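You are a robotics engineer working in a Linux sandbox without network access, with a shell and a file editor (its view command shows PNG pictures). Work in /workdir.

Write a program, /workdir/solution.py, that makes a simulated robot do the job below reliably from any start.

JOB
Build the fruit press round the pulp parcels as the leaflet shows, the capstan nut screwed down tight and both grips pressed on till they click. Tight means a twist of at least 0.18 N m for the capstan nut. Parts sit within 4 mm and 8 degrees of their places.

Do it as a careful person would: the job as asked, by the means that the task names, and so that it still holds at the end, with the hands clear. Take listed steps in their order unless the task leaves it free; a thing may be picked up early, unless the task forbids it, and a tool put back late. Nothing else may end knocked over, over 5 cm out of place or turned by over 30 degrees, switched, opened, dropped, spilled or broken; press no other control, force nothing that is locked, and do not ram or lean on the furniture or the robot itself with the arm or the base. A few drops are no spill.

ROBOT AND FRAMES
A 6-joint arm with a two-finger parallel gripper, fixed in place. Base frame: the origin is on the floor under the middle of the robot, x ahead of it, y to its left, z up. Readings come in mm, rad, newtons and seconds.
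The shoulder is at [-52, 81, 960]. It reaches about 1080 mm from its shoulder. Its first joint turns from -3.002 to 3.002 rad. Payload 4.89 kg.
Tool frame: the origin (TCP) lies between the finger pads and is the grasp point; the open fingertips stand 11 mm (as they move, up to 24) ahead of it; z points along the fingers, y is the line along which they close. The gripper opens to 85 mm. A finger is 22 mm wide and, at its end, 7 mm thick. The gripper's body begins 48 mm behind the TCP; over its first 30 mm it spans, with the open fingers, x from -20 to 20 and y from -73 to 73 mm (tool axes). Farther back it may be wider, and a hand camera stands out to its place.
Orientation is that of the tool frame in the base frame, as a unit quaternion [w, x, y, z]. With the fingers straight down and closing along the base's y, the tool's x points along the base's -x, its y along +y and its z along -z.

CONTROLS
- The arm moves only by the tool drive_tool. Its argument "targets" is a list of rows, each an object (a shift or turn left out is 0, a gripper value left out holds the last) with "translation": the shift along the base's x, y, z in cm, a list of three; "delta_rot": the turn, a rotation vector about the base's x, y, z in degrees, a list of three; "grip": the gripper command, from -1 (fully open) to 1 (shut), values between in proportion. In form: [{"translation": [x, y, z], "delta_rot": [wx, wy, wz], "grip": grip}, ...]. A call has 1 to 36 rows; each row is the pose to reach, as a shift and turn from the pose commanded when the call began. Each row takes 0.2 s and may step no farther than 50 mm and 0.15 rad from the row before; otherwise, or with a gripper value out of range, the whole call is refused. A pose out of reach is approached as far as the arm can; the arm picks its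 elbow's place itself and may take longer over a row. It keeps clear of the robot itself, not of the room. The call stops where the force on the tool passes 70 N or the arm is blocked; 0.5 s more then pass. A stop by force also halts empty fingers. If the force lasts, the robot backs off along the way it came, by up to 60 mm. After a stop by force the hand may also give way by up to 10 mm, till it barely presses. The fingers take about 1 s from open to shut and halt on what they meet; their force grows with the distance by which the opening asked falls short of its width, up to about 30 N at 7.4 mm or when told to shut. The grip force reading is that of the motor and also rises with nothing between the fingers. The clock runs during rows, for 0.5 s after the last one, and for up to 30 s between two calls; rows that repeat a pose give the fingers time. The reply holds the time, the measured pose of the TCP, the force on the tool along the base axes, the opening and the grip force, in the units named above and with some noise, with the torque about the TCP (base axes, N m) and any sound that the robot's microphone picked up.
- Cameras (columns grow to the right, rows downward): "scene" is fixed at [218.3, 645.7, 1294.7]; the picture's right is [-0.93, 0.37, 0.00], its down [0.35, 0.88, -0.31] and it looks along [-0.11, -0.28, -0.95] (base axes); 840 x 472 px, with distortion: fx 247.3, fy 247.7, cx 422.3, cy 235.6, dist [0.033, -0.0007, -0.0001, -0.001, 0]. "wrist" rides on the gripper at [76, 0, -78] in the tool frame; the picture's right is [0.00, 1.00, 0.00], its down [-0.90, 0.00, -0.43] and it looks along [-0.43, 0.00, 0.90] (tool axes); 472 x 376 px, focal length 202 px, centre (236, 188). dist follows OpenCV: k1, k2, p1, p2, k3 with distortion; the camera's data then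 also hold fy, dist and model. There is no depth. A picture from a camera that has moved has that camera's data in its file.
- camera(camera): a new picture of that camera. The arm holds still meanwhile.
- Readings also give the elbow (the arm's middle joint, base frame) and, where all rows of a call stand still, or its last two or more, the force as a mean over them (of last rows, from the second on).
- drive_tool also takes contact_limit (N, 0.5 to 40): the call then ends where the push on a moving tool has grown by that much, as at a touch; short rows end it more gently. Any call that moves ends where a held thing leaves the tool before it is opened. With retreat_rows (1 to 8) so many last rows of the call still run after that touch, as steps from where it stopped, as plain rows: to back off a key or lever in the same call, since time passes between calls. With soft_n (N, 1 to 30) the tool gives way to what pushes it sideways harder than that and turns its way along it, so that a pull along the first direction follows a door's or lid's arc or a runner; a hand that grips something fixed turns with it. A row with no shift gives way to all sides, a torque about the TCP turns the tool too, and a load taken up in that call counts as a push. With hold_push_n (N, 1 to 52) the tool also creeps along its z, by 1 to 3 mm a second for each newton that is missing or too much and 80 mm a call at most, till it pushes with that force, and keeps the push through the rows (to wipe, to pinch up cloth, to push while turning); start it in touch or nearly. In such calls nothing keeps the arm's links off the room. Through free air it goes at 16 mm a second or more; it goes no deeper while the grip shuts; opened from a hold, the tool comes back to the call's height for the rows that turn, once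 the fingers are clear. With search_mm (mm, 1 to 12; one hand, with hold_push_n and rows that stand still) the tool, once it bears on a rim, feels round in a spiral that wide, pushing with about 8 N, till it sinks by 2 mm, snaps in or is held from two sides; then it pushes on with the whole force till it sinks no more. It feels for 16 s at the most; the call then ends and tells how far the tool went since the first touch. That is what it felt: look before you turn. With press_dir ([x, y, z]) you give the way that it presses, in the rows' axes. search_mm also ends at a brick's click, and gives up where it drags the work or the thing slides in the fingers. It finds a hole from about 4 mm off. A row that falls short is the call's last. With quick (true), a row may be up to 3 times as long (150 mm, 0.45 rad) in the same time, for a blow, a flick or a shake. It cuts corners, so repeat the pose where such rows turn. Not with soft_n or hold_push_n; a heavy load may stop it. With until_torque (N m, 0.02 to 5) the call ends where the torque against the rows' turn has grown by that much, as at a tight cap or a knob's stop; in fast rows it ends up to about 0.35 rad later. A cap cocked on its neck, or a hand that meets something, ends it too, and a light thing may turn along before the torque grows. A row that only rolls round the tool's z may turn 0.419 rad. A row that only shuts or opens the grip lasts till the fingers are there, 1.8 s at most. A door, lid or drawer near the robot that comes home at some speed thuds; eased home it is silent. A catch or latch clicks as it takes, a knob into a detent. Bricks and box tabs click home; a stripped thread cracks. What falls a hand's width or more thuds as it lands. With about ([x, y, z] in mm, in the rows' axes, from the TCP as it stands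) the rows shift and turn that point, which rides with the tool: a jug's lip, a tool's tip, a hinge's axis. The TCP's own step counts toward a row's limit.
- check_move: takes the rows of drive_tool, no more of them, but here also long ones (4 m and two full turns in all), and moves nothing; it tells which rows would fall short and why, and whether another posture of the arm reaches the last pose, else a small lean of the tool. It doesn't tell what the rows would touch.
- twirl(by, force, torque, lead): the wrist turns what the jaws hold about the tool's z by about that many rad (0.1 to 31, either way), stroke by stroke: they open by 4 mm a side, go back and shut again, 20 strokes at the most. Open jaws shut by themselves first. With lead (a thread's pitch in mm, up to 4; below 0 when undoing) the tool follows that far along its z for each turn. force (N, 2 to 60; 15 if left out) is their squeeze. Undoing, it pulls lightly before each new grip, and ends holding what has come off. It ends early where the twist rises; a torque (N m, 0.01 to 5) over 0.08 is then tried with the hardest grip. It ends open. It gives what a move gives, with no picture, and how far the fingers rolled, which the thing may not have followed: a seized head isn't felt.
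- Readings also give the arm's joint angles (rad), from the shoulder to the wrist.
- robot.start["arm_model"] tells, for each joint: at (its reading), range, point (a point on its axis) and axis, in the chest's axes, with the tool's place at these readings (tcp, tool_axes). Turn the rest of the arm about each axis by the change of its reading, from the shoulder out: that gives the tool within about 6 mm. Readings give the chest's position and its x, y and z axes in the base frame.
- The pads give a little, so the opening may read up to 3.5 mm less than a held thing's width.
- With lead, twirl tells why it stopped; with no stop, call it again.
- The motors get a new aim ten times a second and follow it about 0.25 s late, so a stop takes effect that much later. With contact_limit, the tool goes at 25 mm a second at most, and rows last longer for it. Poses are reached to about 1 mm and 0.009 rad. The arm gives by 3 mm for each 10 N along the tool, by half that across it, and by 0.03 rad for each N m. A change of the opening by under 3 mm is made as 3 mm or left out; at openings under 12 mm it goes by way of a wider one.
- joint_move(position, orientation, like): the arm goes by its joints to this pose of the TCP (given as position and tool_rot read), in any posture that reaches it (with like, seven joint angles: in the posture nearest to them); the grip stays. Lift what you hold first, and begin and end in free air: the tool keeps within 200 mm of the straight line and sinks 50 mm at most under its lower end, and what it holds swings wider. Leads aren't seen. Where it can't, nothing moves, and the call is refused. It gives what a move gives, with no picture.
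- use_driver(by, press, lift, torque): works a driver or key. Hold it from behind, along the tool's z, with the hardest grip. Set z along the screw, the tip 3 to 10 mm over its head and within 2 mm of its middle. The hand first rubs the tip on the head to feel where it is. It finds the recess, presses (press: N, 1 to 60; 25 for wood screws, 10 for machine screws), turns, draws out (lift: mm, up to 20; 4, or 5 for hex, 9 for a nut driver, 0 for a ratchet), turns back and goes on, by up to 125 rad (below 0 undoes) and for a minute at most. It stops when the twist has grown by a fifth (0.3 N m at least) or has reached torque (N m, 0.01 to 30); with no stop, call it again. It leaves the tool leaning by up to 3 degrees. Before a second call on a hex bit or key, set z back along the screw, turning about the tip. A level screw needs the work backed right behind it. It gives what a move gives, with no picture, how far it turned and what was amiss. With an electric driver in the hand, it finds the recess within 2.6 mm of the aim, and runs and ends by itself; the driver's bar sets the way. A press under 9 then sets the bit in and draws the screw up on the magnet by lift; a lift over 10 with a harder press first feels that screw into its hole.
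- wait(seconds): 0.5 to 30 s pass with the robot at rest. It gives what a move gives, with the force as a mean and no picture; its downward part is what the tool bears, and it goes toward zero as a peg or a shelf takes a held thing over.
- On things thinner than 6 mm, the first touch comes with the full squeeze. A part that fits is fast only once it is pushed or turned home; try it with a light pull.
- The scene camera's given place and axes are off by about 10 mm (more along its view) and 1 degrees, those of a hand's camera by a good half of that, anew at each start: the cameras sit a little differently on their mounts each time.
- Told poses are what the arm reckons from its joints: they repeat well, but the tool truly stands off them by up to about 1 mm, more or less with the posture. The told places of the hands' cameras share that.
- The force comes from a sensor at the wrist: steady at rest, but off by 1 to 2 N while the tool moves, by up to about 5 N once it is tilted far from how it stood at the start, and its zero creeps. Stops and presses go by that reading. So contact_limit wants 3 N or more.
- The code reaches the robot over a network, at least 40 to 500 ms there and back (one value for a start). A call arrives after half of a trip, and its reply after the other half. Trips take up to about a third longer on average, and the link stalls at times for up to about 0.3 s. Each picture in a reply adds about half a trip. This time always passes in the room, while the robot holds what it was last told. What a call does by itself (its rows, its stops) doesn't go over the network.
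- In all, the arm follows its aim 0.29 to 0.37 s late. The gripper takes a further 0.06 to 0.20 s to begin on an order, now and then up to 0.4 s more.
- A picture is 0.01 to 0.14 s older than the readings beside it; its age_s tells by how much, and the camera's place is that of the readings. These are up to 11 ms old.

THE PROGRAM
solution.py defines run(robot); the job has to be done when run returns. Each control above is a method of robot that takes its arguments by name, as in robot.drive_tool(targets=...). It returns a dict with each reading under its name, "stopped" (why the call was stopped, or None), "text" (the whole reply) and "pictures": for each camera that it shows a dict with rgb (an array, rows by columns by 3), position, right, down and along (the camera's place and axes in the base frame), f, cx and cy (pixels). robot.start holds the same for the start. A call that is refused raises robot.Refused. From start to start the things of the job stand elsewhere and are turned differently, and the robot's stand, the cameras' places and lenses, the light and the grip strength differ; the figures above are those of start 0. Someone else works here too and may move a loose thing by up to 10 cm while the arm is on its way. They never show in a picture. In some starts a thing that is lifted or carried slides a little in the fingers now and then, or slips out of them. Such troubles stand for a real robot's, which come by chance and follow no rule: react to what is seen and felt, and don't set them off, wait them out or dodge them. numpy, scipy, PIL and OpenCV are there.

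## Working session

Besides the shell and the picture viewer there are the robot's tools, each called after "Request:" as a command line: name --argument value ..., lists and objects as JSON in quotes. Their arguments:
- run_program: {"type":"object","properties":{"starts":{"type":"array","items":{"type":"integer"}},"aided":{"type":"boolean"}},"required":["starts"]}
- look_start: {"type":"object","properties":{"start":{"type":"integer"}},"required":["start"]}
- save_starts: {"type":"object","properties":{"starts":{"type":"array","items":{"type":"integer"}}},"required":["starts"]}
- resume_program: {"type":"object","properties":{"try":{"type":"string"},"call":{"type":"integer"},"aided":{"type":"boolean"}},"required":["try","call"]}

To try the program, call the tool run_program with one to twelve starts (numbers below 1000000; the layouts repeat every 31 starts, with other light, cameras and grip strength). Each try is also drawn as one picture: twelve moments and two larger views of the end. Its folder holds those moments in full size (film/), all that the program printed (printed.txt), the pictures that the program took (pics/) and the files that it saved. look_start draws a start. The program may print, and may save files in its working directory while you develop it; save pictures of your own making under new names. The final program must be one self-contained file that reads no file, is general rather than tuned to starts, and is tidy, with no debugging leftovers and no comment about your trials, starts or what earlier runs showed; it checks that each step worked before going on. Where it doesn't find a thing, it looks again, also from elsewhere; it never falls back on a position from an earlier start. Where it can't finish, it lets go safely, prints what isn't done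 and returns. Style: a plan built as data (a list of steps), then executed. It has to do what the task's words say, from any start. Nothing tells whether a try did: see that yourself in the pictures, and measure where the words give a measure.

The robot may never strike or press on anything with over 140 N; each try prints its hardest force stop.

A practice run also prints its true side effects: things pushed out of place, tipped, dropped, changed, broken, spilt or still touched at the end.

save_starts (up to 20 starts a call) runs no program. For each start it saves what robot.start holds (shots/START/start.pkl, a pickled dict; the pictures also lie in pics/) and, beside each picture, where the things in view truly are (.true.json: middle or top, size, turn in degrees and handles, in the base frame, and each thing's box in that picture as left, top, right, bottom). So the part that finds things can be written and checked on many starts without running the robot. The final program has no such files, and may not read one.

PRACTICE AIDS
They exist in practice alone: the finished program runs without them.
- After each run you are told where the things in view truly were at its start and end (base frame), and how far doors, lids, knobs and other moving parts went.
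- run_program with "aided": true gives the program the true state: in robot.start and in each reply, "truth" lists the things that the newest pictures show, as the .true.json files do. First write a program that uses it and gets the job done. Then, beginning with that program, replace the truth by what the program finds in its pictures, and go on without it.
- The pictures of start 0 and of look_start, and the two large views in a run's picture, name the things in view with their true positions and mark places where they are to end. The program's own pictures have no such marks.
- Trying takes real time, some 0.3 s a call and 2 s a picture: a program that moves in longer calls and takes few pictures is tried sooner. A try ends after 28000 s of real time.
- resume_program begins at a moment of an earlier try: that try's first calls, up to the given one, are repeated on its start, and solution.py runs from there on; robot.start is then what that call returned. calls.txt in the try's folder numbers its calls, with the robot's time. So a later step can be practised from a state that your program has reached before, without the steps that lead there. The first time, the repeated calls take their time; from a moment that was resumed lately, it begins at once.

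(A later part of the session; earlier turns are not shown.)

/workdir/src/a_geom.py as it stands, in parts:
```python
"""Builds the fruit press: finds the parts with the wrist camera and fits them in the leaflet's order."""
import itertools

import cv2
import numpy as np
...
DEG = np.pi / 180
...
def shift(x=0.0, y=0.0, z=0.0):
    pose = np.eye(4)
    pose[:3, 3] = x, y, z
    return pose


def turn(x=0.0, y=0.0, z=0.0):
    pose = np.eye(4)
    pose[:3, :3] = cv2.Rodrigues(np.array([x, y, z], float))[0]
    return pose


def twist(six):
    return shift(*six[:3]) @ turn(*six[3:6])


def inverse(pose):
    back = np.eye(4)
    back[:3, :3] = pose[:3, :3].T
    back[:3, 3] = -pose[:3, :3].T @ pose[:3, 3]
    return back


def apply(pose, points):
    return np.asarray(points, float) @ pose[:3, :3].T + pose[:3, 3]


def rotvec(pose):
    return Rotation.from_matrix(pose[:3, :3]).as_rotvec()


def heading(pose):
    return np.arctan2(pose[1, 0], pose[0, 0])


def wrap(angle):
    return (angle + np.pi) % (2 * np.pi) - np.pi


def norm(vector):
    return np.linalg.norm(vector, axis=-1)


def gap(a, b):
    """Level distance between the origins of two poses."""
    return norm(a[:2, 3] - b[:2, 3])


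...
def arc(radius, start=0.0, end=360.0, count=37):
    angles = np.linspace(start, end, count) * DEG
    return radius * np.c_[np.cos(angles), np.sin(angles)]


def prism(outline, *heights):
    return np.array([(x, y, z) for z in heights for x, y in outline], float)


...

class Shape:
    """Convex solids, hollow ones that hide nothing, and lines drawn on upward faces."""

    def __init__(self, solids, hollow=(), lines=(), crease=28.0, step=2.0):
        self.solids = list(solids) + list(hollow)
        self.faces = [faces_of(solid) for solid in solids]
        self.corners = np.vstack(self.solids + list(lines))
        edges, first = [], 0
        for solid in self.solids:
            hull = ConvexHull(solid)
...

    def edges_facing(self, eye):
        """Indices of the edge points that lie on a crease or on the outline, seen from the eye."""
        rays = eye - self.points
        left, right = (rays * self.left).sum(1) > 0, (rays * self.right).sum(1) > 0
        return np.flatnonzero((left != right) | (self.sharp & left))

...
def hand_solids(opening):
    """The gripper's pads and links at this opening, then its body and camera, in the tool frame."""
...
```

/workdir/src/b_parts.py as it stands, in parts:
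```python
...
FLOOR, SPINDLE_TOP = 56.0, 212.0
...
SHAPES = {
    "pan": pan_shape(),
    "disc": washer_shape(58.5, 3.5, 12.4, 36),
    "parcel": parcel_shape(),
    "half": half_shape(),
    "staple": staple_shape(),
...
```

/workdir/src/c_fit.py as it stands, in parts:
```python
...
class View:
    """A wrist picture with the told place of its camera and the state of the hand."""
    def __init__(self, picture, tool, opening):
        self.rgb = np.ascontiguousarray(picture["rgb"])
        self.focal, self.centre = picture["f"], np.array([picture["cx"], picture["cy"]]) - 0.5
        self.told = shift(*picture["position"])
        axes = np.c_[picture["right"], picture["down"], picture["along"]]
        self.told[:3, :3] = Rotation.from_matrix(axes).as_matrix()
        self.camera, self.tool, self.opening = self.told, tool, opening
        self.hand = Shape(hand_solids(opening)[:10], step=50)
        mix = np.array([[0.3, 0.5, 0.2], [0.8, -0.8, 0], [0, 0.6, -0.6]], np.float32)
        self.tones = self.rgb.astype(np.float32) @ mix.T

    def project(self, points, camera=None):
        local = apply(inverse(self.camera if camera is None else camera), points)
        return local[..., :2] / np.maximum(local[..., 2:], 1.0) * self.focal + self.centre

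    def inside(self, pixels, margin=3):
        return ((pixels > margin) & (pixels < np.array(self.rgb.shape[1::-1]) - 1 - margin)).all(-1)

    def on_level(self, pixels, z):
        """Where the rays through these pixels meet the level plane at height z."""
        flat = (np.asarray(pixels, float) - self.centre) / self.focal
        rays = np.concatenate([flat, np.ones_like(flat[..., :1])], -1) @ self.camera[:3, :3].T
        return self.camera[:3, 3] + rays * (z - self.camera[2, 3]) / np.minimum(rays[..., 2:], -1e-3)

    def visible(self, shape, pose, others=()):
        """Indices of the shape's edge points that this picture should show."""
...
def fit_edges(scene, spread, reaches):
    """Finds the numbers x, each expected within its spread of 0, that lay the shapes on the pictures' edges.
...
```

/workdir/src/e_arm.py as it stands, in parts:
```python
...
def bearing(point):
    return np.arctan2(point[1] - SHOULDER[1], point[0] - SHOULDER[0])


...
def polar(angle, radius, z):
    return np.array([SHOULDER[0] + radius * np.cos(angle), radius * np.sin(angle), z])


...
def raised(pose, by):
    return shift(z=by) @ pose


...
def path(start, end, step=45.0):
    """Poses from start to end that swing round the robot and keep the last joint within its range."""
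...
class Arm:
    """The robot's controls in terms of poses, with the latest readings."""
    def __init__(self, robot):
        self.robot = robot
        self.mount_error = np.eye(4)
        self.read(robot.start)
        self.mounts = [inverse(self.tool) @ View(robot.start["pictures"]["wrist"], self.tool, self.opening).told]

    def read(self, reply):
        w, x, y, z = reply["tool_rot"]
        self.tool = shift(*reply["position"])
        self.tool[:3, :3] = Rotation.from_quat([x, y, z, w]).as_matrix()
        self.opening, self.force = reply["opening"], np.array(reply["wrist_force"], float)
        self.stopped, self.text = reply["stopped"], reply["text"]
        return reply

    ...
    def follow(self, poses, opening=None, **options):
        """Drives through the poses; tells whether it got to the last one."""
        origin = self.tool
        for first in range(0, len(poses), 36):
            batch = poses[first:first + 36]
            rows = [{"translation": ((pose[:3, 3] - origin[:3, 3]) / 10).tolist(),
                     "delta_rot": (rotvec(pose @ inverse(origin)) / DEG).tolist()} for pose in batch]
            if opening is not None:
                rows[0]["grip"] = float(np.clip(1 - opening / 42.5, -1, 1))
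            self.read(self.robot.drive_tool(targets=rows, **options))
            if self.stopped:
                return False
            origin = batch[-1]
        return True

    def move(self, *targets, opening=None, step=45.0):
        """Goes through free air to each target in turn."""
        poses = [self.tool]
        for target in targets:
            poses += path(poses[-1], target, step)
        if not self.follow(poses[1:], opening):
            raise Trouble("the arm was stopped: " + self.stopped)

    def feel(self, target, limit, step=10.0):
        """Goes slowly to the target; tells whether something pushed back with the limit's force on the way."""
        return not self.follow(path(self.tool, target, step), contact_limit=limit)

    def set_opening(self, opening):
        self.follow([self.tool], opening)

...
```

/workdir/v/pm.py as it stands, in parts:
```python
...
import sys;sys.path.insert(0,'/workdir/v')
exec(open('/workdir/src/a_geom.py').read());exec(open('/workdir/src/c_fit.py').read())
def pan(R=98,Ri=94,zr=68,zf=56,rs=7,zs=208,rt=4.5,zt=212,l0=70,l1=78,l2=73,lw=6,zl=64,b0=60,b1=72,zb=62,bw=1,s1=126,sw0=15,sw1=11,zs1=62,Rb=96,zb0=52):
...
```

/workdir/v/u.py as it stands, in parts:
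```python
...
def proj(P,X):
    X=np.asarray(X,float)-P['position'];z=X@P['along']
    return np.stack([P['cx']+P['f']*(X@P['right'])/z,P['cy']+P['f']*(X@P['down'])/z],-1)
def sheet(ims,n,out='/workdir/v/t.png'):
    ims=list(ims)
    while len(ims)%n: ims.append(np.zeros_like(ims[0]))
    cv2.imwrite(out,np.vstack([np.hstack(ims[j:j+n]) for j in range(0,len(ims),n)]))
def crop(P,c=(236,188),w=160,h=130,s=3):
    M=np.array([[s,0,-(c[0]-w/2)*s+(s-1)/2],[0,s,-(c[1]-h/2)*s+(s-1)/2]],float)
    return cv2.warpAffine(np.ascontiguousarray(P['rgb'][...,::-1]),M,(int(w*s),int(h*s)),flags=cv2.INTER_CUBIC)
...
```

Request:
run_program --starts '[1]' --aided true

```text
start 1: the program ran to its end; ended at 25 s after 23 calls; force stops 0; side effects: none; picture: runs/012_start1/film.png
truly, at the start (base frame, mm): fruit press pan middle [763.0, 103.0, 846.0], turned -96.0 degrees; drain disc middle [618.0, 305.0, 758.0], turned -95.0 degrees; pulp parcel middle [752.0, 285.0, 769.0], turned -102.0 degrees; basket half middle [557.0, 485.0, 782.0], turned -100.0 degrees; locking staple middle [555.0, -313.0, 769.0], turned -94.0 degrees; pressing board middle [551.0, -74.0, 757.0], turned -100.0 degrees; pressing block middle [654.0, -319.0, 752.0], turned 9.0 degrees; pulp parcel middle [861.0, 372.0, 769.0], turned -63.0 degrees; basket half middle [744.0, 602.0, 782.0], turned -57.0 degrees; locking staple middle [553.0, -352.0, 769.0], turned -94.0 degrees; pressing board middle [675.0, -143.0, 757.0], turned 100.0 degrees; pressing block middle [775.0, -92.0, 752.0], turned 157.0 degrees; pressure plate middle [876.0, -249.0, 749.0], turned 13.0 degrees; capstan nut middle [811.0, -396.0, 754.0], turned -154.0 degrees; wooden grip middle [615.0,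 -468.0, 752.0], turned 85.0 degrees; wooden grip middle [542.0, 145.0, 752.0], turned 114.0 degrees
truly, at the end (base frame, mm): fruit press pan middle [763.0, 103.0, 846.0], turned -96.0 degrees; drain disc middle [618.0, 305.0, 758.0], turned -95.0 degrees; pulp parcel middle [752.0, 285.0, 769.0], turned -102.0 degrees; basket half middle [557.0, 485.0, 782.0], turned -100.0 degrees; locking staple middle [555.0, -313.0, 769.0], turned -94.0 degrees; pressing board middle [551.0, -74.0, 757.0], turned -100.0 degrees; pressing block middle [654.0, -319.0, 752.0], turned 9.0 degrees; pulp parcel middle [861.0, 372.0, 769.0], turned -63.0 degrees; basket half middle [744.0, 602.0, 782.0], turned -57.0 degrees; locking staple middle [553.0, -352.0, 769.0], turned -94.0 degrees; pressing board middle [675.0, -143.0, 757.0], turned 100.0 degrees; pressing block middle [775.0, -92.0, 752.0], turned 157.0 degrees; pressure plate middle [876.0, -249.0, 749.0], turned 13.0 degrees; capstan nut middle [811.0, -396.0, 754.0], turned -154.0 degrees; wooden grip middle [615.0, -468.0, 752.0], turned 85.0 degrees; wooden grip middle [542.0, 145.0, 752.0], turned 114.0 degrees
go [ 0.3  0.1 -0.2] [ 0. -2. -1.] [-0.2 -0.8 -0.2]
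rest [0.4 0.1 0.3] [-0. -2. -2.] [-0.1 -0.5  0. ]
rest [0.4 0.1 0.2] [-0. -2. -2.] [-0.1 -0.7  0.1]
rest [0.4 0.1 0.3] [-0. -2. -2.] [-0.1 -0.7 -0.1]
rest [0.4 0.1 0.2] [-0. -2. -2.] [ 0.1 -0.8  0. ]
rest [0.4 0.1 0.2] [-0. -2. -2.] [ 0.  -0.8  0.1]
rest [0.4 0.1 0.3] [-0. -2. -2.] [-0.1 -0.7  0. ]
rest [0.4 0.1 0.3] [-0. -2. -2.] [-0.1 -0.6  0.3]
down [0.3 0.2 0.3] [ 0. -2. -1.] [ 0.5 -0.8  0. ]
down [0.1 0.3 0.2] [ 0. -2. -1.] [ 0.2 -0.7 -0.1]
down [-0.1  0.4 -0.1] [-0. -2. -2.] [ 0.3 -0.5  0.1]
hold [-0.2  0.4  0.1] [-0. -2. -2.] [ 0.2 -0.5  0.2]
feel [0.  0.1 0.2] [-0. -2. -2.] [ 0.2 -0.9  0.2]
feel [0.1 0.2 0. ] [-0. -2. -2.] [ 0.  -0.3  0. ]
x0.5 [-0.5  0.2 -0.1] [-0. -2. -2.] [ 0.1 -0.4 -0.1]
x1 [ 0.  -0.4 -0.1] [-0. -2. -2.] [ 0.4 -0.5 -0.1]
x1.5 [-0.2  0.4 -0.1] [-1.  0. -2.] [-0.1 -0.6 -0.1]
x1 [ 0.3  0.4 -0.2] [-0. -2. -2.] [-0.1 -0.6 -0.1]
x0.5 [-0.6  0.2 -0.3] [-0. -2. -2.] [ 0.1 -0.5 -0.1]
r2 [ 0.   0.2 -0.2] [-1. -2. -0.] [ 0.1 -0.4 -0.1]
r4 [ 0.   0.2 -0.2] [-1. -3.  1.] [ 0.  -0.3 -0.1]
r2 [ 0.   0.2 -0.2] [-1. -2. -0.] [ 0.1 -0.3 -0.2]
r0 [ 0.   0.2 -0.2] [-0. -2. -2.] [ 0.1 -0.4  0. ]
```

```bash
cd /workdir
python3 - <<'E'
s=open('src/e_arm.py').read()
s=s.replace('''        self.read(robot.start)
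''','''        self.read(robot.start)
        self.aim, self.doubt = self.tool, 1.0
''')
s=s.replace('''        origin = self.tool
        for first''','''        for first''').replace("origin[:3, 3]","self.aim[:3, 3]").replace("inverse(origin)","inverse(self.aim)")
s=s.replace('''            if self.stopped:
                return False
            origin = batch[-1]
        return True
''','''            if self.stopped:
                self.forget_aim(batch[0] if norm(rotvec(inverse(batch[0]) @ batch[-1])) < 0.02 else self.tool)
                return False
            self.aim = batch[-1]
        return True

    def forget_aim(self, turned_like=None):
        """After a stop, takes the measured place for the commanded one."""
        self.aim, self.doubt = (self.tool if turned_like is None else turned_like).copy(), 4.0
        self.aim[:3, 3] = self.tool[:3, 3]
''')
s=s.replace("poses = [self.tool]","poses = [self.aim]").replace("path(self.tool, target, step), contact","path(self.aim, target, step), contact").replace("self.follow([self.tool], opening)","self.follow([self.aim], opening)")
s=s.replace('''+ self.stopped)
''','''+ self.stopped)
        gain = max(0.15, self.doubt / (self.doubt + 1))
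        offset = inverse(self.aim) @ self.tool
        self.aim, self.doubt = self.aim @ twist(gain * np.r_[offset[:3, 3], rotvec(offset)]), gain
''')
open('src/e_arm.py','w').write(s)
E
cd v; python3 -c "
from u import *
ims=[]
for s in (3,4,11):
    d=pickle.load(open(f'../runs/011_start{s}/survey.pkl','rb'))['views']
    ims+=[d[i][1]['rgb'][...,::-1] for i in (0,8,11,15)]
sheet(ims,4)"
```

```text
(no output)
```

View /workdir/v/t.png

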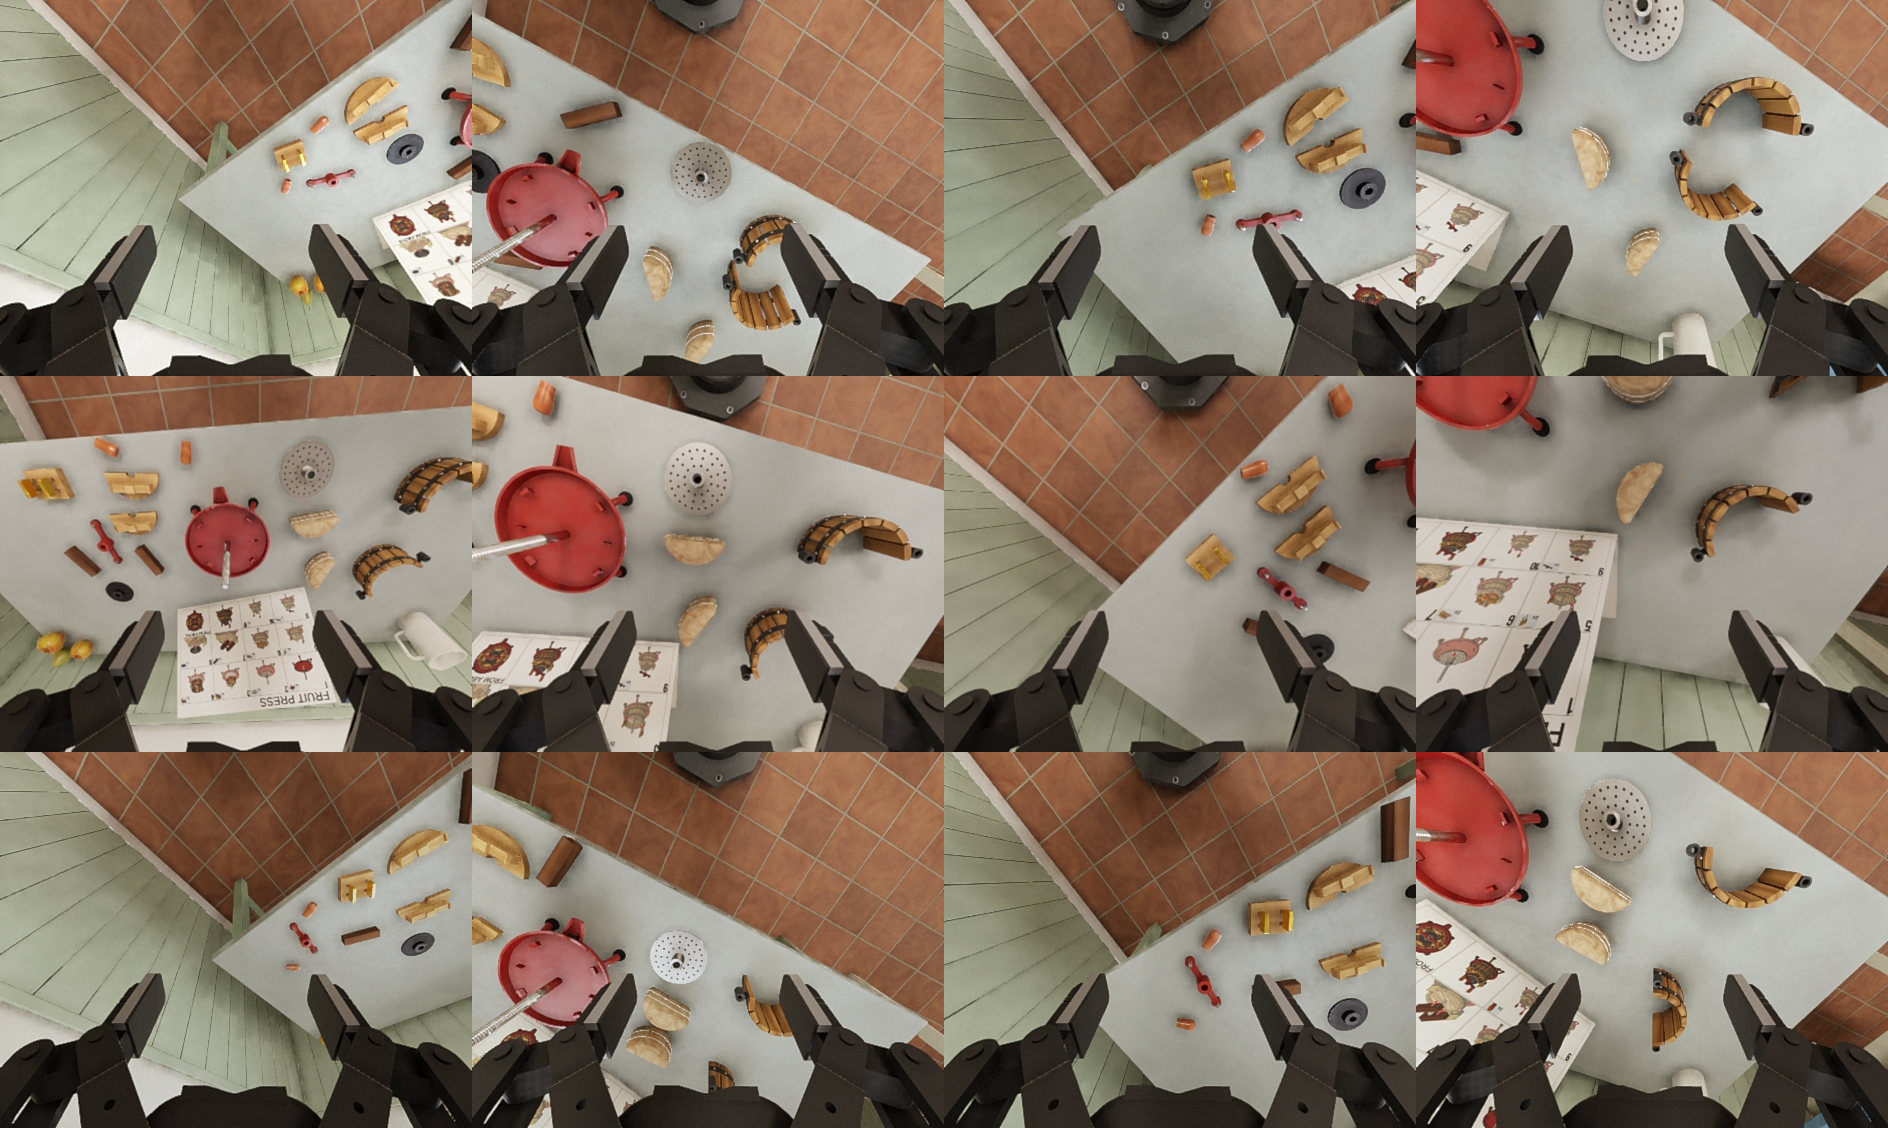

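```bash
cd /workdir/v; python3 -c "
from u import *
d=pickle.load(open(f'../runs/011_start11/survey.pkl','rb'))['views']
ims=[]
for i in (7,8,14,15,16):
    P=d[i][1];c=proj(P,[1007,520,782]);print(c);ims.append(crop(P,c,130,130,2.6))
sheet(ims,5)"
```

```text
[ 86.89956858 331.10822618]
[249.39835119 349.52343952]
[441.01289057 226.92500139]
[251.45607641 256.46411819]
[ 65.36389645 236.48122813]
```

View /workdir/v/t.png

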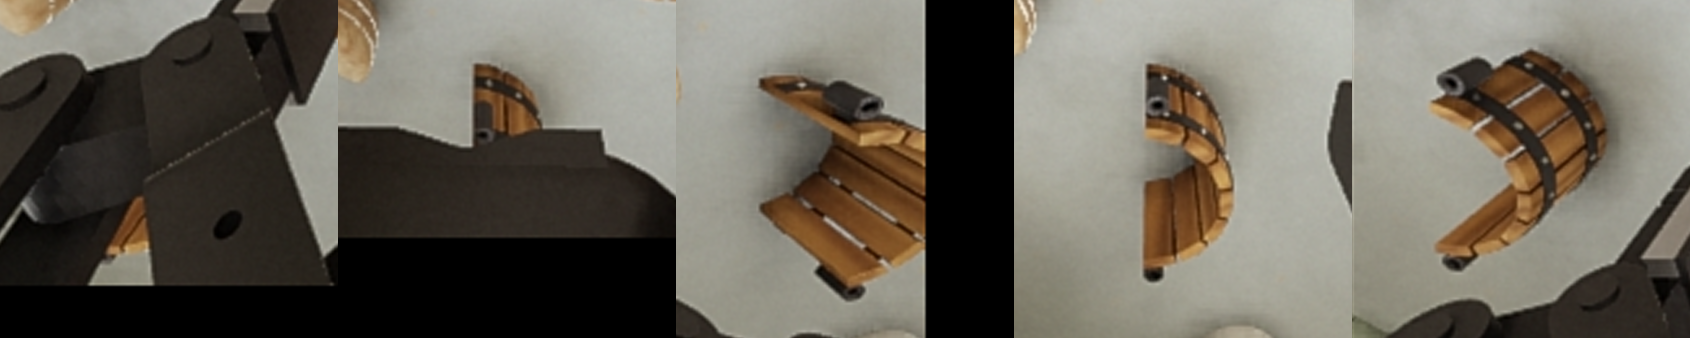

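```bash
cd /workdir/v; cat > env.py <<'E'
import glob,pickle,sys,time,u
for f in sorted(glob.glob('/workdir/src/[a-h]_*.py')): exec(compile(open(f).read(),f,'exec'))
KIND={'fruit press pan':'pan','drain disc':'disc','pulp parcel':'parcel','basket half':'half','locking staple':'staple','pressing board':'board','pressing block':'block','pressure plate':'plate','capstan nut':'nut','wooden grip':'grip','staple block':'holder'}
def true_pose(t):
    k=KIND.get(t['name']);x,y,z=t['centre'];T=shift(x,y,740)@turn(z=t['yaw']*DEG)
    if k=='pan': T=T@shift(0,15)
    if k=='half': T=T@shift(0,4)
    if k in('block','holder','staple'): T=T@turn(z=np.pi/2)
    if k=='staple': T=raised(T,4)
    if k=='grip': T=T@turn(z=-np.pi/2)@shift(0,21,9.3)@turn(x=85.5*DEG)
    return k,T
def load(f):
    d=pickle.load(open(f,'rb'));return [(t,View(P,T,o)) for t,P,T,o in d['views']],[true_pose(t) for t in d['truth'] if t['name'] in KIND]
def overlay(v,things,c=None,w=472,h=376,s=1):
    c=np.array([236,188]) if c is None else c
    im=u.crop(dict(rgb=v.rgb),c,w,h,s)
    for S,T in things:
        S=SHAPES[S] if isinstance(S,str) else S
        for q in v.project(apply(T,S.points[v.visible(S,T,[(SHAPES[a] if isinstance(a,str) else a,b) for a,b in things if b is not T])])):
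            q=(q-[c[0]-w/2,c[1]-h/2])*s+(s-1)/2
            if 0<=q[0]<im.shape[1]-1 and 0<=q[1]<im.shape[0]-1: im[int(round(q[1])),int(round(q[0]))]=(0,255,0)
    return im
np.set_printoptions(suppress=True,linewidth=170)
E
cat > t1.py <<'E'
from env import *
rng=np.random.default_rng(0);stats={}
for s in (1,3,4,11):
    V,TR=load(f'../runs/011_start{s}/survey.pkl');pv=[v for t,v in V if t=='pan'];S=SHAPES['pan']
    for trial in range(3):
        T=TR[0][1]@shift(*rng.normal(0,5,2))@turn(z=rng.normal(0,.04));t0=time.time()
        def sc(x): return [(v,v.told@twist(x[:6]),S,T@shift(*x[6:9])@turn(z=x[9]),()) for v in pv]
        x,ag,n=fit_edges(sc,[6,6,6,.01,.01,.01,8,8,2,.05],[14,12,10,8,6,4,3,2,1.5,1.5])
        Q=sc(x)[0][3];print(s,x[:3].round(2),(x[3:6]*1000).round(1),(Q-TR[0][1])[:3,3].round(1),round(wrap(heading(Q)-heading(TR[0][1]))/DEG,1),round(ag,2),round(time.time()-t0,1))
    M=twist(x[:6]);np.save(f'm{s}.npy',x[:6]);sv=[v for t,v in V if t=='survey'];o=''
    for k,T in TR:
        def sc(x): return [(v,v.told@M,SHAPES[k],shift(*x[:2])@shift(*T[:3,3])@turn(z=x[2])@shift(*-T[:3,3])@T,()) for v in sv]
        x,ag,n=fit_edges(sc,[3,3,.05],[3,2,1.5]);o+=f'{k} {x[0]:.1f},{x[1]:.1f} {ag:.2f}|';Q=sc(x)[0][3]
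        for v in sv:
            m=np.zeros((376,472),'u1')
            if not v.inside(v.project(Q[:3,3]),20) or v.project(Q[:3,3])[1]>200: continue
            for so in SHAPES[k].solids: cv2.fillConvexPoly(m,cv2.convexHull(v.project(apply(Q,so)).round().astype('i4')),1)
            c=v.rgb.astype(float)+4;ringm=(cv2.dilate(m,np.ones((61,61)))>0)&(np.ptp(np.log(c),axis=2)<.2)&(c[...,1]>90)
            w=np.median(c[ringm],0);l=np.log(c[cv2.erode(m,np.ones((3,3)))>0]/w)
            stats.setdefault(k,{}).setdefault(s,[]).append(np.c_[l[:,0]-l[:,1],l[:,1]-l[:,2],l[:,0]]);stats.setdefault('tab',{}).setdefault(s,[]).append(w[None])
    print(o)
for k,d in stats.items():
    print(k,*[' '.join('/'.join('%.2f'%a for a in r) for r in np.percentile(np.vstack(x),[10,50,90],axis=0).T)+' ||' for s,x in d.items() if s!=1])
E
python3 t1.py
```

```text
1 [  1.18  -6.82 -10.97] [3.7 2.5 2.3] [-0.2 -0.5  0.2] 0.1 0.83 0.5
1 [  1.19  -6.82 -10.97] [3.7 2.5 2.4] [-0.2 -0.5  0.2] 0.1 0.83 0.5
1 [  1.2   -6.82 -10.97] [3.7 2.4 2.5] [-0.2 -0.5  0.2] 0.1 0.83 0.5
pan -0.1,-0.7 0.64|disc -0.5,0.3 0.72|parcel 0.4,-0.0 0.60|half -0.1,-0.1 0.70|staple 0.7,-0.1 0.58|board -0.6,-0.4 0.65|block -0.3,0.4 0.72|parcel 1.0,0.6 0.68|half 0.3,0.1 0.76|staple 0.4,-0.4 0.57|board 1.0,0.1 0.64|block 0.3,-0.6 0.62|plate 0.6,-0.1 0.71|nut 0.5,0.1 0.74|grip -0.4,-0.6 0.75|grip -0.6,0.1 0.71|
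3 [1.1  2.2  3.53] [-2.9  6.4  3.1] [ 0.   0.6 -1.5] 0.2 0.82 0.5
3 [1.11 2.2  3.53] [-2.9  6.4  3.2] [ 0.   0.6 -1.5] 0.2 0.82 0.5
3 [1.1  2.2  3.53] [-2.9  6.5  3.1] [ 0.   0.6 -1.5] 0.2 0.82 0.5
pan -0.1,1.1 0.70|disc -0.1,0.4 0.72|parcel 0.4,1.0 0.58|half -0.3,0.3 0.67|staple 0.6,-0.1 0.49|board 0.5,0.6 0.64|block 0.0,-0.2 0.71|parcel 1.6,0.7 0.65|half -0.3,0.7 0.74|staple 0.5,0.5 0.51|board 0.4,0.5 0.65|block 0.9,1.1 0.67|plate 0.2,1.1 0.72|nut 0.4,-0.3 0.64|grip 0.5,-1.3 0.69|grip 0.2,0.4 0.72|
4 [-2.8  -2.37 -0.72] [ 6.9  8.5 -1.5] [-1.4 -0.5 -0.8] 0.3 0.74 0.5
4 [-2.81 -2.37 -0.72] [ 6.9  8.6 -1.6] [-1.4 -0.5 -0.8] 0.3 0.74 0.5
4 [-2.79 -2.37 -0.72] [ 6.9  8.5 -1.4] [-1.4 -0.5 -0.8] 0.3 0.74 0.5
pan -1.9,-0.5 0.52|disc -0.8,-1.4 0.49|parcel -1.8,-1.2 0.56|half -0.8,-2.2 0.55|staple -1.2,-0.5 0.46|board -1.1,-1.1 0.63|block -1.6,0.6 0.70|parcel -2.5,-0.4 0.57|half -1.4,-1.6 0.54|staple -1.7,-0.9 0.48|board -2.0,-0.2 0.51|block -1.7,0.1 0.57|plate -1.9,0.6 0.63|nut -1.7,-0.7 0.53|grip -1.4,-2.7 0.59|grip -1.0,-2.2 0.45|
11 [ 0.94  2.18 -3.68] [-4.4 -8.7 -5.4] [ 0.5  0.2 -0.7] -0.0 0.83 0.5
11 [ 0.94  2.18 -3.68] [-4.4 -8.7 -5.4] [ 0.5  0.2 -0.7] -0.0 0.83 0.5
11 [ 0.94  2.18 -3.68] [-4.4 -8.7 -5.5] [ 0.5  0.2 -0.7] -0.0 0.83 0.5
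pan 0.1,0.0 0.76|disc 0.5,-0.3 0.72|parcel 0.6,0.1 0.68|half 0.6,-0.2 0.75|staple -0.7,0.9 0.57|board 0.4,0.7 0.65|block -0.2,0.5 0.73|parcel 0.7,0.8 0.62|half 0.5,-0.1 0.64|staple -0.4,1.2 0.62|board -0.4,0.6 0.68|block -0.1,-0.4 0.82|plate 0.8,0.6 0.74|nut -0.1,0.2 0.73|grip 0.1,-1.9 0.72|grip -0.3,-0.9 0.76|
pan 0.82/0.94/1.21 0.02/0.06/0.12 -0.25/0.04/0.17 || 0.70/0.96/1.37 -0.04/0.05/0.12 -0.48/-0.13/-0.01 || 0.73/0.92/1.25 0.02/0.06/0.13 -0.20/0.07/0.15 ||
tab 164.20/178.00/191.00 165.10/179.50/192.90 156.30/172.00/185.00 || 139.80/163.00/179.20 134.00/157.00/174.00 124.80/147.00/164.40 || 161.00/173.50/190.00 161.00/174.00/190.70 150.30/163.50/180.70 ||
disc -0.00/0.05/0.08 -0.04/0.02/0.08 -0.33/-0.08/0.17 || 0.02/0.05/0.08 -0.00/0.03/0.09 -0.35/-0.10/0.06 || -0.01/0.04/0.08 -0.04/0.02/0.08 -0.31/-0.03/0.23 ||
parcel 0.10/0.13/0.18 0.13/0.19/0.26 -0.14/0.12/0.17 || 0.11/0.16/0.23 0.16/0.23/0.31 -0.15/0.15/0.25 || 0.08/0.11/0.19 0.13/0.18/0.27 -0.06/0.15/0.21 ||
half 0.12/0.35/0.47 0.08/0.47/0.64 -1.05/-0.31/0.05 || 0.12/0.34/0.44 0.08/0.44/0.60 -1.14/-0.47/0.02 || 0.18/0.38/0.46 0.18/0.52/0.68 -0.88/-0.28/0.03 ||
staple 0.19/0.30/0.44 0.50/1.00/1.32 -0.15/0.02/0.33 || 0.22/0.31/0.49 0.51/1.09/1.47 -0.18/-0.07/0.19 || 0.16/0.34/0.52 0.49/1.04/1.68 -0.25/-0.10/0.18 ||
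board 0.18/0.26/0.37 0.30/0.43/0.55 -0.23/0.03/0.20 || 0.17/0.24/0.35 0.30/0.41/0.52 -0.27/0.09/0.24 || 0.16/0.25/0.37 0.30/0.43/0.58 -0.31/-0.01/0.17 ||
block 0.35/0.42/0.48 0.24/0.33/0.41 -0.95/-0.36/-0.19 || 0.35/0.43/0.47 0.23/0.33/0.39 -0.92/-0.33/-0.23 || 0.34/0.42/0.50 0.24/0.35/0.45 -1.03/-0.35/-0.19 ||
plate 0.02/0.04/0.10 -0.08/-0.05/0.02 -1.33/-0.95/-0.69 || 0.03/0.07/0.11 -0.10/-0.03/0.08 -1.49/-1.24/-1.07 || 0.03/0.05/0.10 -0.07/-0.04/0.03 -1.37/-0.80/-0.58 ||
nut 0.47/0.93/1.17 -0.01/0.09/0.14 -0.64/-0.20/-0.02 || 0.42/0.91/1.14 -0.01/0.08/0.12 -0.72/-0.24/0.03 || 0.54/0.94/1.12 0.04/0.11/0.15 -0.49/-0.16/0.02 ||
grip 0.29/0.47/0.59 0.12/0.36/0.56 -0.12/0.07/0.17 || 0.20/0.46/0.58 0.10/0.40/0.57 -0.22/0.02/0.14 || 0.32/0.48/0.60 0.19/0.42/0.61 -0.15/0.05/0.15 ||
```

```bash
cd /workdir
python3 - <<'E'
s=open('src/b_parts.py').read()
s+='''RACK_SEATS = [shift(0, y, 4) for y in (20, -20)]
SHAPES["rack"] = Shape(SHAPES["holder"].solids + [apply(seat, SHAPES["staple"].solids[0]) for seat in RACK_SEATS])
SHAPES["leaflet"] = Shape([np.array([(x, y, z) for y in (-217, 217) for x, z in ((0, 0), (147, 273), (190, 0))], float)], step=9)

# How many times a part looks the same in a turn about its z axis; round ones count as ROUND.
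ROUND = 24
SYMMETRY = {"disc": ROUND, "plate": ROUND, "grip": ROUND, "block": 2, "staple": 2, "nut": 2, "rack": 2, "holder": 2}
# How a part lies on the table where it does not stand on its base.
LYING = {"grip": shift(0, 21, 8.9) @ turn(x=84.7 * DEG)}
# Colours as (mean, spread) of log red/green, log green/blue and log red, all relative to the table top.
RED = ((0.95, 0.06, -0.15), (0.33, 0.08, 0.5))
PINE = ((0.26, 0.43, 0.0), (0.07, 0.11, 0.28))
BRASS = ((0.32, 1.1, 0.0), (0.14, 0.3, 0.35))
IRON = ((0.05, -0.03, -1.25), (0.07, 0.09, 0.36))
COLOURS = {
    "pan": [RED],
    "nut": [RED],
    "parcel": [((0.14, 0.21, 0.05), (0.045, 0.055, 0.22))],
    "half": [((0.37, 0.5, -0.3), (0.07, 0.12, 0.38)), ((0.15, 0.12, -1.25), (0.12, 0.18, 0.25))],
    "board": [PINE],
    "holder": [PINE],
    "rack": [PINE, BRASS],
    "staple": [BRASS],
    "block": [((0.42, 0.32, -0.6), (0.075, 0.09, 0.36))],
    "plate": [IRON],
    "grip": [((0.46, 0.38, 0.0), (0.12, 0.17, 0.2))],
    "leaflet": [((0.45, 0.2, -0.3), (0.17, 0.17, 0.6)), ((0.2, 0.2, -0.1), (0.05, 0.1, 0.5))],
}
'''
open('src/b_parts.py','w').write(s)
E
cat > src/d_find.py <<'E'


# ---------------------------------------------------------------- finding parts in pictures

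class Thing:
    """Something on the table or on the press, with the pose it is believed to have."""

    def __init__(self, kind, pose, score=1.0):
        self.kind, self.pose, self.score = kind, pose, score
        self.shape = SHAPES[kind]

    @property
    def middle(self):
        return apply(self.pose, self.shape.middle)


def screens(things):
    return [(thing.shape, thing.pose) for thing in things]


def nudged(pose, dx, dy, dz, yaw):
    return shift(*pose[:3, 3] + (dx, dy, dz)) @ turn(z=yaw) @ shift(*-pose[:3, 3]) @ pose


def silhouette(view, solids, pose, corner=(0, 0), size=None):
    mask = np.zeros(view.rgb.shape[:2] if size is None else (size, size), np.float32)
    for solid in solids:
        outline = np.clip(view.project(apply(pose, solid)) - corner, -4000, 4000)
        cv2.fillConvexPoly(mask, cv2.convexHull((outline * 8).astype(np.int32)), 1.0, cv2.LINE_8, 3)
    return mask


def fringe(mask, width):
    return cv2.dilate(mask, cv2.getStructuringElement(cv2.MORPH_ELLIPSE, (2 * width + 1,) * 2)) - mask


def table_tint(view):
    """The commonest nearly grey tint in the picture, as log red/green and log green/blue."""
    logs = np.log(view.rgb[:230].reshape(-1, 3) + 4.0)
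    tints = -np.diff(logs[(logs[:, 1] > 4.3) & (logs.max(1) < 5.5)])
    counts, bins, _ = np.histogram2d(*tints.T, bins=50, range=[(-0.25, 0.25)] * 2)
    peak = np.unravel_index(cv2.GaussianBlur(counts, None, 1.5).argmax(), counts.shape)
    return bins[list(peak)] + 0.005


class Finder:
    """Finds parts that rest on the table, by colour, outline and edges."""

    def __init__(self, table, tint):
        self.table, self.tint = table, tint

    def likeness(self, view, kind):
        """How much each pixel looks like the part, from 0 to 1, and NaN where the hand is in the way."""
        if kind not in view.maps:
            logs = np.log(view.rgb.astype(np.float32) + 4)
            tint = -np.diff(logs) - self.tint.astype(np.float32)
            free = cv2.dilate(silhouette(view, hand_solids(view.opening)[:11], view.tool), np.ones((5, 5))) == 0
            grey = free & (np.abs(tint).max(-1) < 0.06) & (logs[..., 1] > 4.2)
            light = logs[..., 0] - (np.median(logs[..., 0][grey]) if grey.any() else 5.1)
            if kind == "disc":
                dots = cv2.morphologyEx(light, cv2.MORPH_BLACKHAT, np.ones((7, 7)))
                plain = (np.abs(cv2.blur(tint, (5, 5)) - (0.04, 0.01)).max(-1) < 0.09) & (cv2.blur(light, (7, 7)) > -0.6)
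                like = np.clip(cv2.blur(cv2.dilate(dots, np.ones((7, 7))) * plain, (5, 5)) * 4 - 0.25, 0, 1)
            else:
                colour = np.dstack([tint, light])
                like = np.max([1 / (1 + ((((colour - mean) / spread) ** 2).sum(-1) / 6) ** 3)
                               for mean, spread in COLOURS[kind]], 0)
            view.maps[kind] = np.where(free, like, np.nan).astype(np.float32)
        return view.maps[kind]

    def at_points(self, views, kind, points):
        """The likeness at a grid of points in the room, averaged over the pictures that show them."""
        values = np.array([cv2.remap(self.likeness(view, kind), view.project(points).astype(np.float32), None,
                                     cv2.INTER_NEAREST, borderValue=np.nan) for view in views])
        return np.nansum(values, 0) / (np.isfinite(values).sum(0) + 0.3)

    def grid(self, centre, span, height, cell=3.0):
        steps = np.arange(-span, span, cell)
        x, y = np.meshgrid(centre[0] + steps, centre[1] + steps)
        return np.dstack([x, y, np.full_like(x, self.table + height)])

    def resting(self, kind, point, yaw):
        return shift(point[0], point[1], self.table) @ turn(z=yaw) @ LYING.get(kind, np.eye(4))

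    def likely_spots(self, views, kind, centre, span, count):
        """The places where a patch of the part's colour and size stands out."""
        corners = apply(LYING.get(kind, np.eye(4)), SHAPES[kind].corners)
        extent = np.ptp(corners, axis=0)
        points = self.grid(centre, span, {"pan": FLOOR, "disc": 3}.get(kind, 0.6 * extent[2]))
        like = self.at_points(views, kind, points).astype(np.float32)
        size = 0.11 * np.sqrt(extent[0] * extent[1])
        patch = cv2.GaussianBlur(like, None, size) - cv2.GaussianBlur(like, None, 2.2 * size)
        peaks = (patch >= cv2.dilate(patch, np.ones((int(3 * size),) * 2))) & (patch > 0.05)
        return points[peaks][np.argsort(-patch[peaks])][:count]

    def best_views(self, views, kind, point):
        """The pictures that show the surroundings of the point, the clearest first."""
        around = np.asarray(point) + prism(arc(0.7 * SHAPES[kind].radius, count=13), 0)[None]
        ranked = []
        for view in views:
            ray = view.camera[:3, 3] - point
            shown = np.isfinite(cv2.remap(self.likeness(view, kind), view.project(around).astype(np.float32), None,
                                          cv2.INTER_NEAREST, borderValue=np.nan)).mean()
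            if shown > 0.6:
                ranked.append((shown ** 3 * ray[2] / (ray @ ray), view))
        return [view for _, view in sorted(ranked, key=lambda entry: -entry[0])]

    def sweep(self, view, kind, point):
        """Slides and turns the part's outline over the picture near the point; gives the best distinct poses."""
        shape = SHAPES[kind]
        scale = view.focal / norm(view.camera[:3, 3] - point)
        centre = view.project(point).round()
        half, play = int(1.5 * shape.radius * scale) + 8, int((8 + 0.4 * min(shape.radius, 100)) * scale) + 2
        patch = cv2.warpAffine(self.likeness(view, kind), np.c_[np.eye(2), half + play - centre], (2 * (half + play) + 1,) * 2,
                               flags=cv2.INTER_NEAREST, borderValue=np.nan)
        patch = np.nan_to_num(patch, nan=0.3)
        repeats = 1 if kind in LYING else SYMMETRY.get(kind, 1)
        tries = []
        for yaw in np.arange(0, 2 * np.pi / repeats, 10 * DEG if repeats < ROUND else 7):
            pose = self.resting(kind, point, yaw)
            mask = silhouette(view, shape.solids[kind == "pan":], pose, centre - half, 2 * half + 1)
            rim = fringe(mask, max(2, int(7 * scale)))
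            match = cv2.matchTemplate(patch, mask / (mask.sum() + 1) - rim / (rim.sum() + 1), cv2.TM_CCORR)
            _, score, _, spot = cv2.minMaxLoc(match)
            moved = view.on_level([centre, centre + spot - play], point[2])
            tries.append((score, shift(*moved[1] - moved[0]) @ pose))
        scores = np.array([score for score, _ in tries])
        peaks = np.flatnonzero((scores >= np.roll(scores, 1)) & (scores >= np.roll(scores, -1))
                               & (scores > max(0.25, scores.max() - 0.12)))
        return [tries[i][1] for i in sorted(peaks, key=lambda i: -scores[i])[:3]]

    def contrast(self, view, kind, pose):
        """How much more the inside of the part's outline looks like it than the fringe outside does."""
        like, mask = self.likeness(view, kind), silhouette(view, SHAPES[kind].solids[kind == "pan":], pose)
        inner, outer = (like[(area > 0) & np.isfinite(like)] for area in (mask, fringe(mask, 4)))
        return inner.mean() - outer.mean() if len(inner) and len(outer) else 0.0

    def find(self, views, kind, centre, span, count=6):
        """Everything within the span of the centre that may be such a part, the likeliest first."""
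        found = []
        for spot in self.likely_spots(views, kind, centre, span, count):
            chosen = self.best_views(views, kind, spot)[:3]
            for pose in self.sweep(chosen[0], kind, spot) if chosen else ():
                pose, agreement, _ = refine(chosen, kind, pose, (8, 8, 1, 0.15), (6, 4, 3, 2, 1.5))
                contrast = np.mean([self.contrast(view, kind, pose) for view in chosen])
                if agreement > 0.3 and contrast > 0.25:
                    found.append(Thing(kind, pose, agreement + 0.5 * contrast))
        return sorted(found, key=lambda thing: -thing.score)

    def find_leaflet(self, views, pan):
        """The leaflet's stand behind the pan, told by its three rows of four drawings."""
        out = bearing(pan[:3, 3])
        centre = pan[:3, 3] + 250 * np.array([np.cos(out), np.sin(out), 0])
        rows = [(back, cv2.GaussianBlur(self.at_points(views, "leaflet", self.grid(centre, 600, height, 6.0)), None, 1.5))
                for back, height in ((22, 41), (64, 119), (105, 195))]
        best = (0.2, None)
        for yaw in out + np.arange(-60, 61, 3) * DEG:
            total = np.zeros((100, 100))
            for back, like in rows:
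                for side in range(-4, 5):
                    x, y = 50 + np.round(turn(z=yaw)[:2, :2] @ (back, 52.5 * side) / 6).astype(int)
                    total += like[y:y + 100, x:x + 100] * (1 / 12 if side % 2 else -1 / 15)
            if total.max() > best[0]:
                y, x = np.unravel_index(total.argmax(), total.shape)
                best = (total.max(), self.resting("leaflet", centre + (6 * x - 300, 6 * y - 300, 0), yaw))
        return None if best[1] is None else Thing("leaflet", best[1], best[0])


def refine(views, kind, pose, spread, reaches, others=()):
    """Shifts a part and turns it about the upright until its edges fit the pictures."""
    def scene(x):
        return [(view, view.camera, SHAPES[kind], nudged(pose, *x), others) for view in views]
    x, agreement, count = fit_edges(scene, spread, reaches)
    return nudged(pose, *x), agreement, count


def overlap(one, other):
    """Whether two things would take up the same room."""
    if norm(one.middle - other.middle) > one.shape.radius + other.shape.radius:
        return False
    return any((depth_outside(a.shape.faces, apply(inverse(a.pose) @ b.pose, b.shape.skin[::3])) < -1.5).mean() > 0.03
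               for a, b in ((one, other), (other, one))) or norm(one.middle - other.middle) < 12


def choose(candidates, wanted, known):
    """Picks the best candidates, as many of each kind as are wanted, that leave room for each other."""
    chosen = []
    for thing in sorted(candidates, key=lambda thing: -thing.score):
        if (sum(other.kind == thing.kind for other in chosen) < wanted.count(thing.kind)
                and not any(overlap(thing, other) for other in known + chosen)):
            chosen.append(thing)
    return chosen
E
python3 - <<'E'
s=open('/workdir/src/c_fit.py').read()
s=s.replace("        self.tones = self.rgb.astype(np.float32) @ mix.T\n","        self.tones = self.rgb.astype(np.float32) @ mix.T\n        self.maps = {}\n")
open('/workdir/src/c_fit.py','w').write(s)
s=open('/workdir/src/a_geom.py').read()
s=s.replace("import itertools\n","import itertools\nfrom functools import cached_property, lru_cache\n")
s=s.replace('''class Shape:
''','''def depth_outside(solids_faces, points):
    """About how far each point lies outside the nearest of the convex solids; below 0 inside."""
    return np.min([(points @ faces[:, :3].T + faces[:, 3]).max(1) for faces in solids_faces], 0)


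class Shape:
''')
s=s.replace('''    def edges_facing(''','''    @cached_property
    def skin(self):
        """Points spread over the whole surface."""
        cell = 3.0 if self.radius < 200 else 12.0
        points = [self.points]
        for solid in self.solids:
            for triangle in solid[ConvexHull(solid).simplices]:
                count = int(norm(triangle - np.roll(triangle, 1, 0)).max() / cell) + 1
                points.append(np.array([(i, j, count - i - j) for i in range(count + 1)
                                        for j in range(count + 1 - i)]) @ triangle / count)
        points = np.vstack(points)
        return points[np.unique(np.round(points / cell), axis=0, return_index=True)[1]]

    def edges_facing(''')
open('/workdir/src/a_geom.py','w').write(s)
E
cd v; cat > t2.py <<'E'
from env import *
W=['disc','rack','plate','nut']+2*['parcel','half','board','block','grip']
for s in (1,3,4,11):
    V,TR=load(f'../runs/011_start{s}/survey.pkl');M=twist(np.load(f'm{s}.npy'));t0=time.time()
    F=Finder(740,table_tint(V[0][1]));c=F.find([V[0][1]],'pan',polar(bearing(V[0][1].tool[:3,3]),700,0),700)
    print(s,'first',[(round(gap(t.pose,TR[0][1])),round(wrap(heading(t.pose)-heading(TR[0][1]))/DEG),round(t.score,2)) for t in c])
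    for t,v in V: v.camera=v.told@M;v.maps={}
    F=Finder(740,np.median([table_tint(v) for t,v in V if t=='pan'],0));sv=[v for t,v in V if t=='survey']
    st=[T for k,T in TR if k=='staple'];R=st[0].copy();R[:3,3]=(st[0]+st[1])[:3,3]/2-[0,0,4];TR.append(('rack',R))
    lf=F.find_leaflet(sv+[v for t,v in V if t=='pan'],TR[0][1]);print('leaflet',lf and (lf.pose[:3,3].round(),round(heading(lf.pose)/DEG),round(lf.score,2)),time.time()-t0)
    C=[t for k in set(W) for t in F.find(sv,k,TR[0][1][:3,3],720)]
    ch=choose(C,W,[Thing('pan',TR[0][1]),lf]);o=''
    def err(t):
        T=min([T for k,T in TR if k==t.kind],key=lambda T:gap(T,t.pose));n=1 if t.kind=='grip' else SYMMETRY.get(t.kind,1)
        return gap(T,t.pose),0 if n==24 else wrap((heading(T)-heading(t.pose))*n)/n/DEG
    print(len(ch),*['%s %.2f %.0f/%.0f|'%(t.kind,t.score,*err(t)) for t in ch])
    print('  false',*['%s %.2f %.0f/%.0f|'%(t.kind,t.score,*err(t)) for t in sorted(C,key=lambda t:-t.score) if (err(t)[0]>5 or abs(err(t)[1])>6) and t.score>.6],round(time.time()-t0))
E
python3 t2.py
```

```text
1 first [(14, 1, np.float32(0.99)), (13, 41, np.float32(0.83)), (13, -38, np.float32(0.81))]
leaflet (array([953., 166., 740.]), 2, np.float64(0.41)) 0.83017897605896
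14 block 1.26 1/-0| block 1.24 0/-0| plate 1.23 0/0| rack 1.19 1/-0| board 1.16 1/-1| board 1.11 1/-0| disc 1.08 0/0| grip 1.08 2/-1| half 1.07 0/0| grip 1.05 1/-0| nut 1.03 1/-0| parcel 1.03 0/1| parcel 0.95 1/-0| half 0.83 17/-25|
  false grip 0.85 41/-178| grip 0.85 41/180| half 0.83 17/-25| grip 0.75 329/159| grip 0.69 297/21| grip 0.66 274/-85| grip 0.65 222/-142| grip 0.62 304/-13| grip 0.62 182/34| grip 0.61 304/-96| 7
3 first []
leaflet (array([ 762., -705.,  740.]), -49, np.float64(0.39)) 0.5705490112304688
14 plate 1.18 1/0| block 1.16 0/-1| rack 1.16 1/-0| disc 1.15 1/0| half 1.11 0/-0| grip 1.11 1/0| block 1.10 2/-1| board 1.10 1/-1| board 1.08 1/-0| grip 1.04 0/-2| parcel 1.03 1/-0| parcel 1.00 2/-0| nut 0.96 0/-1| half 0.84 17/-26|
  false grip 0.95 41/-180| grip 0.91 42/176| grip 0.89 650/-138| grip 0.86 672/45| half 0.84 17/-26| half 0.76 34/-51| grip 0.68 436/-8| grip 0.67 206/-166| grip 0.67 110/26| grip 0.66 451/-176| parcel 0.66 563/166| grip 0.66 167/23| parcel 0.66 554/-14| rack 0.65 627/-83| parcel 0.62 559/103| grip 0.62 144/-167| rack 0.60 612/42| 6
4 first [(5, 35, np.float32(0.8)), (5, 168, np.float32(0.78)), (5, -39, np.float32(0.78))]
leaflet (array([730., 597., 740.]), 57, np.float64(0.49)) 0.8160305023193359
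13 block 1.20 2/-0| rack 1.14 2/1| plate 1.07 2/0| board 1.06 2/-0| board 1.02 2/-1| block 1.02 2/-1| parcel 1.01 2/-1| half 0.98 3/-0| parcel 0.95 3/0| half 0.95 2/-0| disc 0.93 1/0| grip 0.90 3/1| nut 0.89 2/-0|
  false grip 0.77 39/-179| block 0.65 352/-70| rack 0.65 640/49| rack 0.65 635/-34| rack 0.63 632/-74| grip 0.61 192/-101| 7
11 first []
leaflet (array([1101.,  215.,  740.]), -26, np.float64(0.33)) 0.6623620986938477
14 block 1.20 0/-0| plate 1.17 0/0| rack 1.13 1/0| grip 1.13 1/-0| half 1.12 1/0| block 1.11 1/-0| disc 1.10 0/0| board 1.09 1/0| board 1.08 1/0| half 1.08 0/0| grip 1.08 1/1| parcel 1.07 1/1| nut 1.04 0/0| parcel 1.02 1/1|
  false grip 1.02 957/-105| grip 0.90 41/180| grip 0.85 41/-177| grip 0.81 903/74| grip 0.79 936/-180| rack 0.74 683/9| rack 0.74 669/69| grip 0.71 299/38| rack 0.69 676/-75| rack 0.68 666/-20| grip 0.67 339/-148| parcel 0.67 346/45| grip 0.66 182/40| block 0.66 590/-23| grip 0.65 278/-148| parcel 0.64 347/-134| rack 0.64 672/52| parcel 0.64 378/62| parcel 0.62 343/175| 6
```

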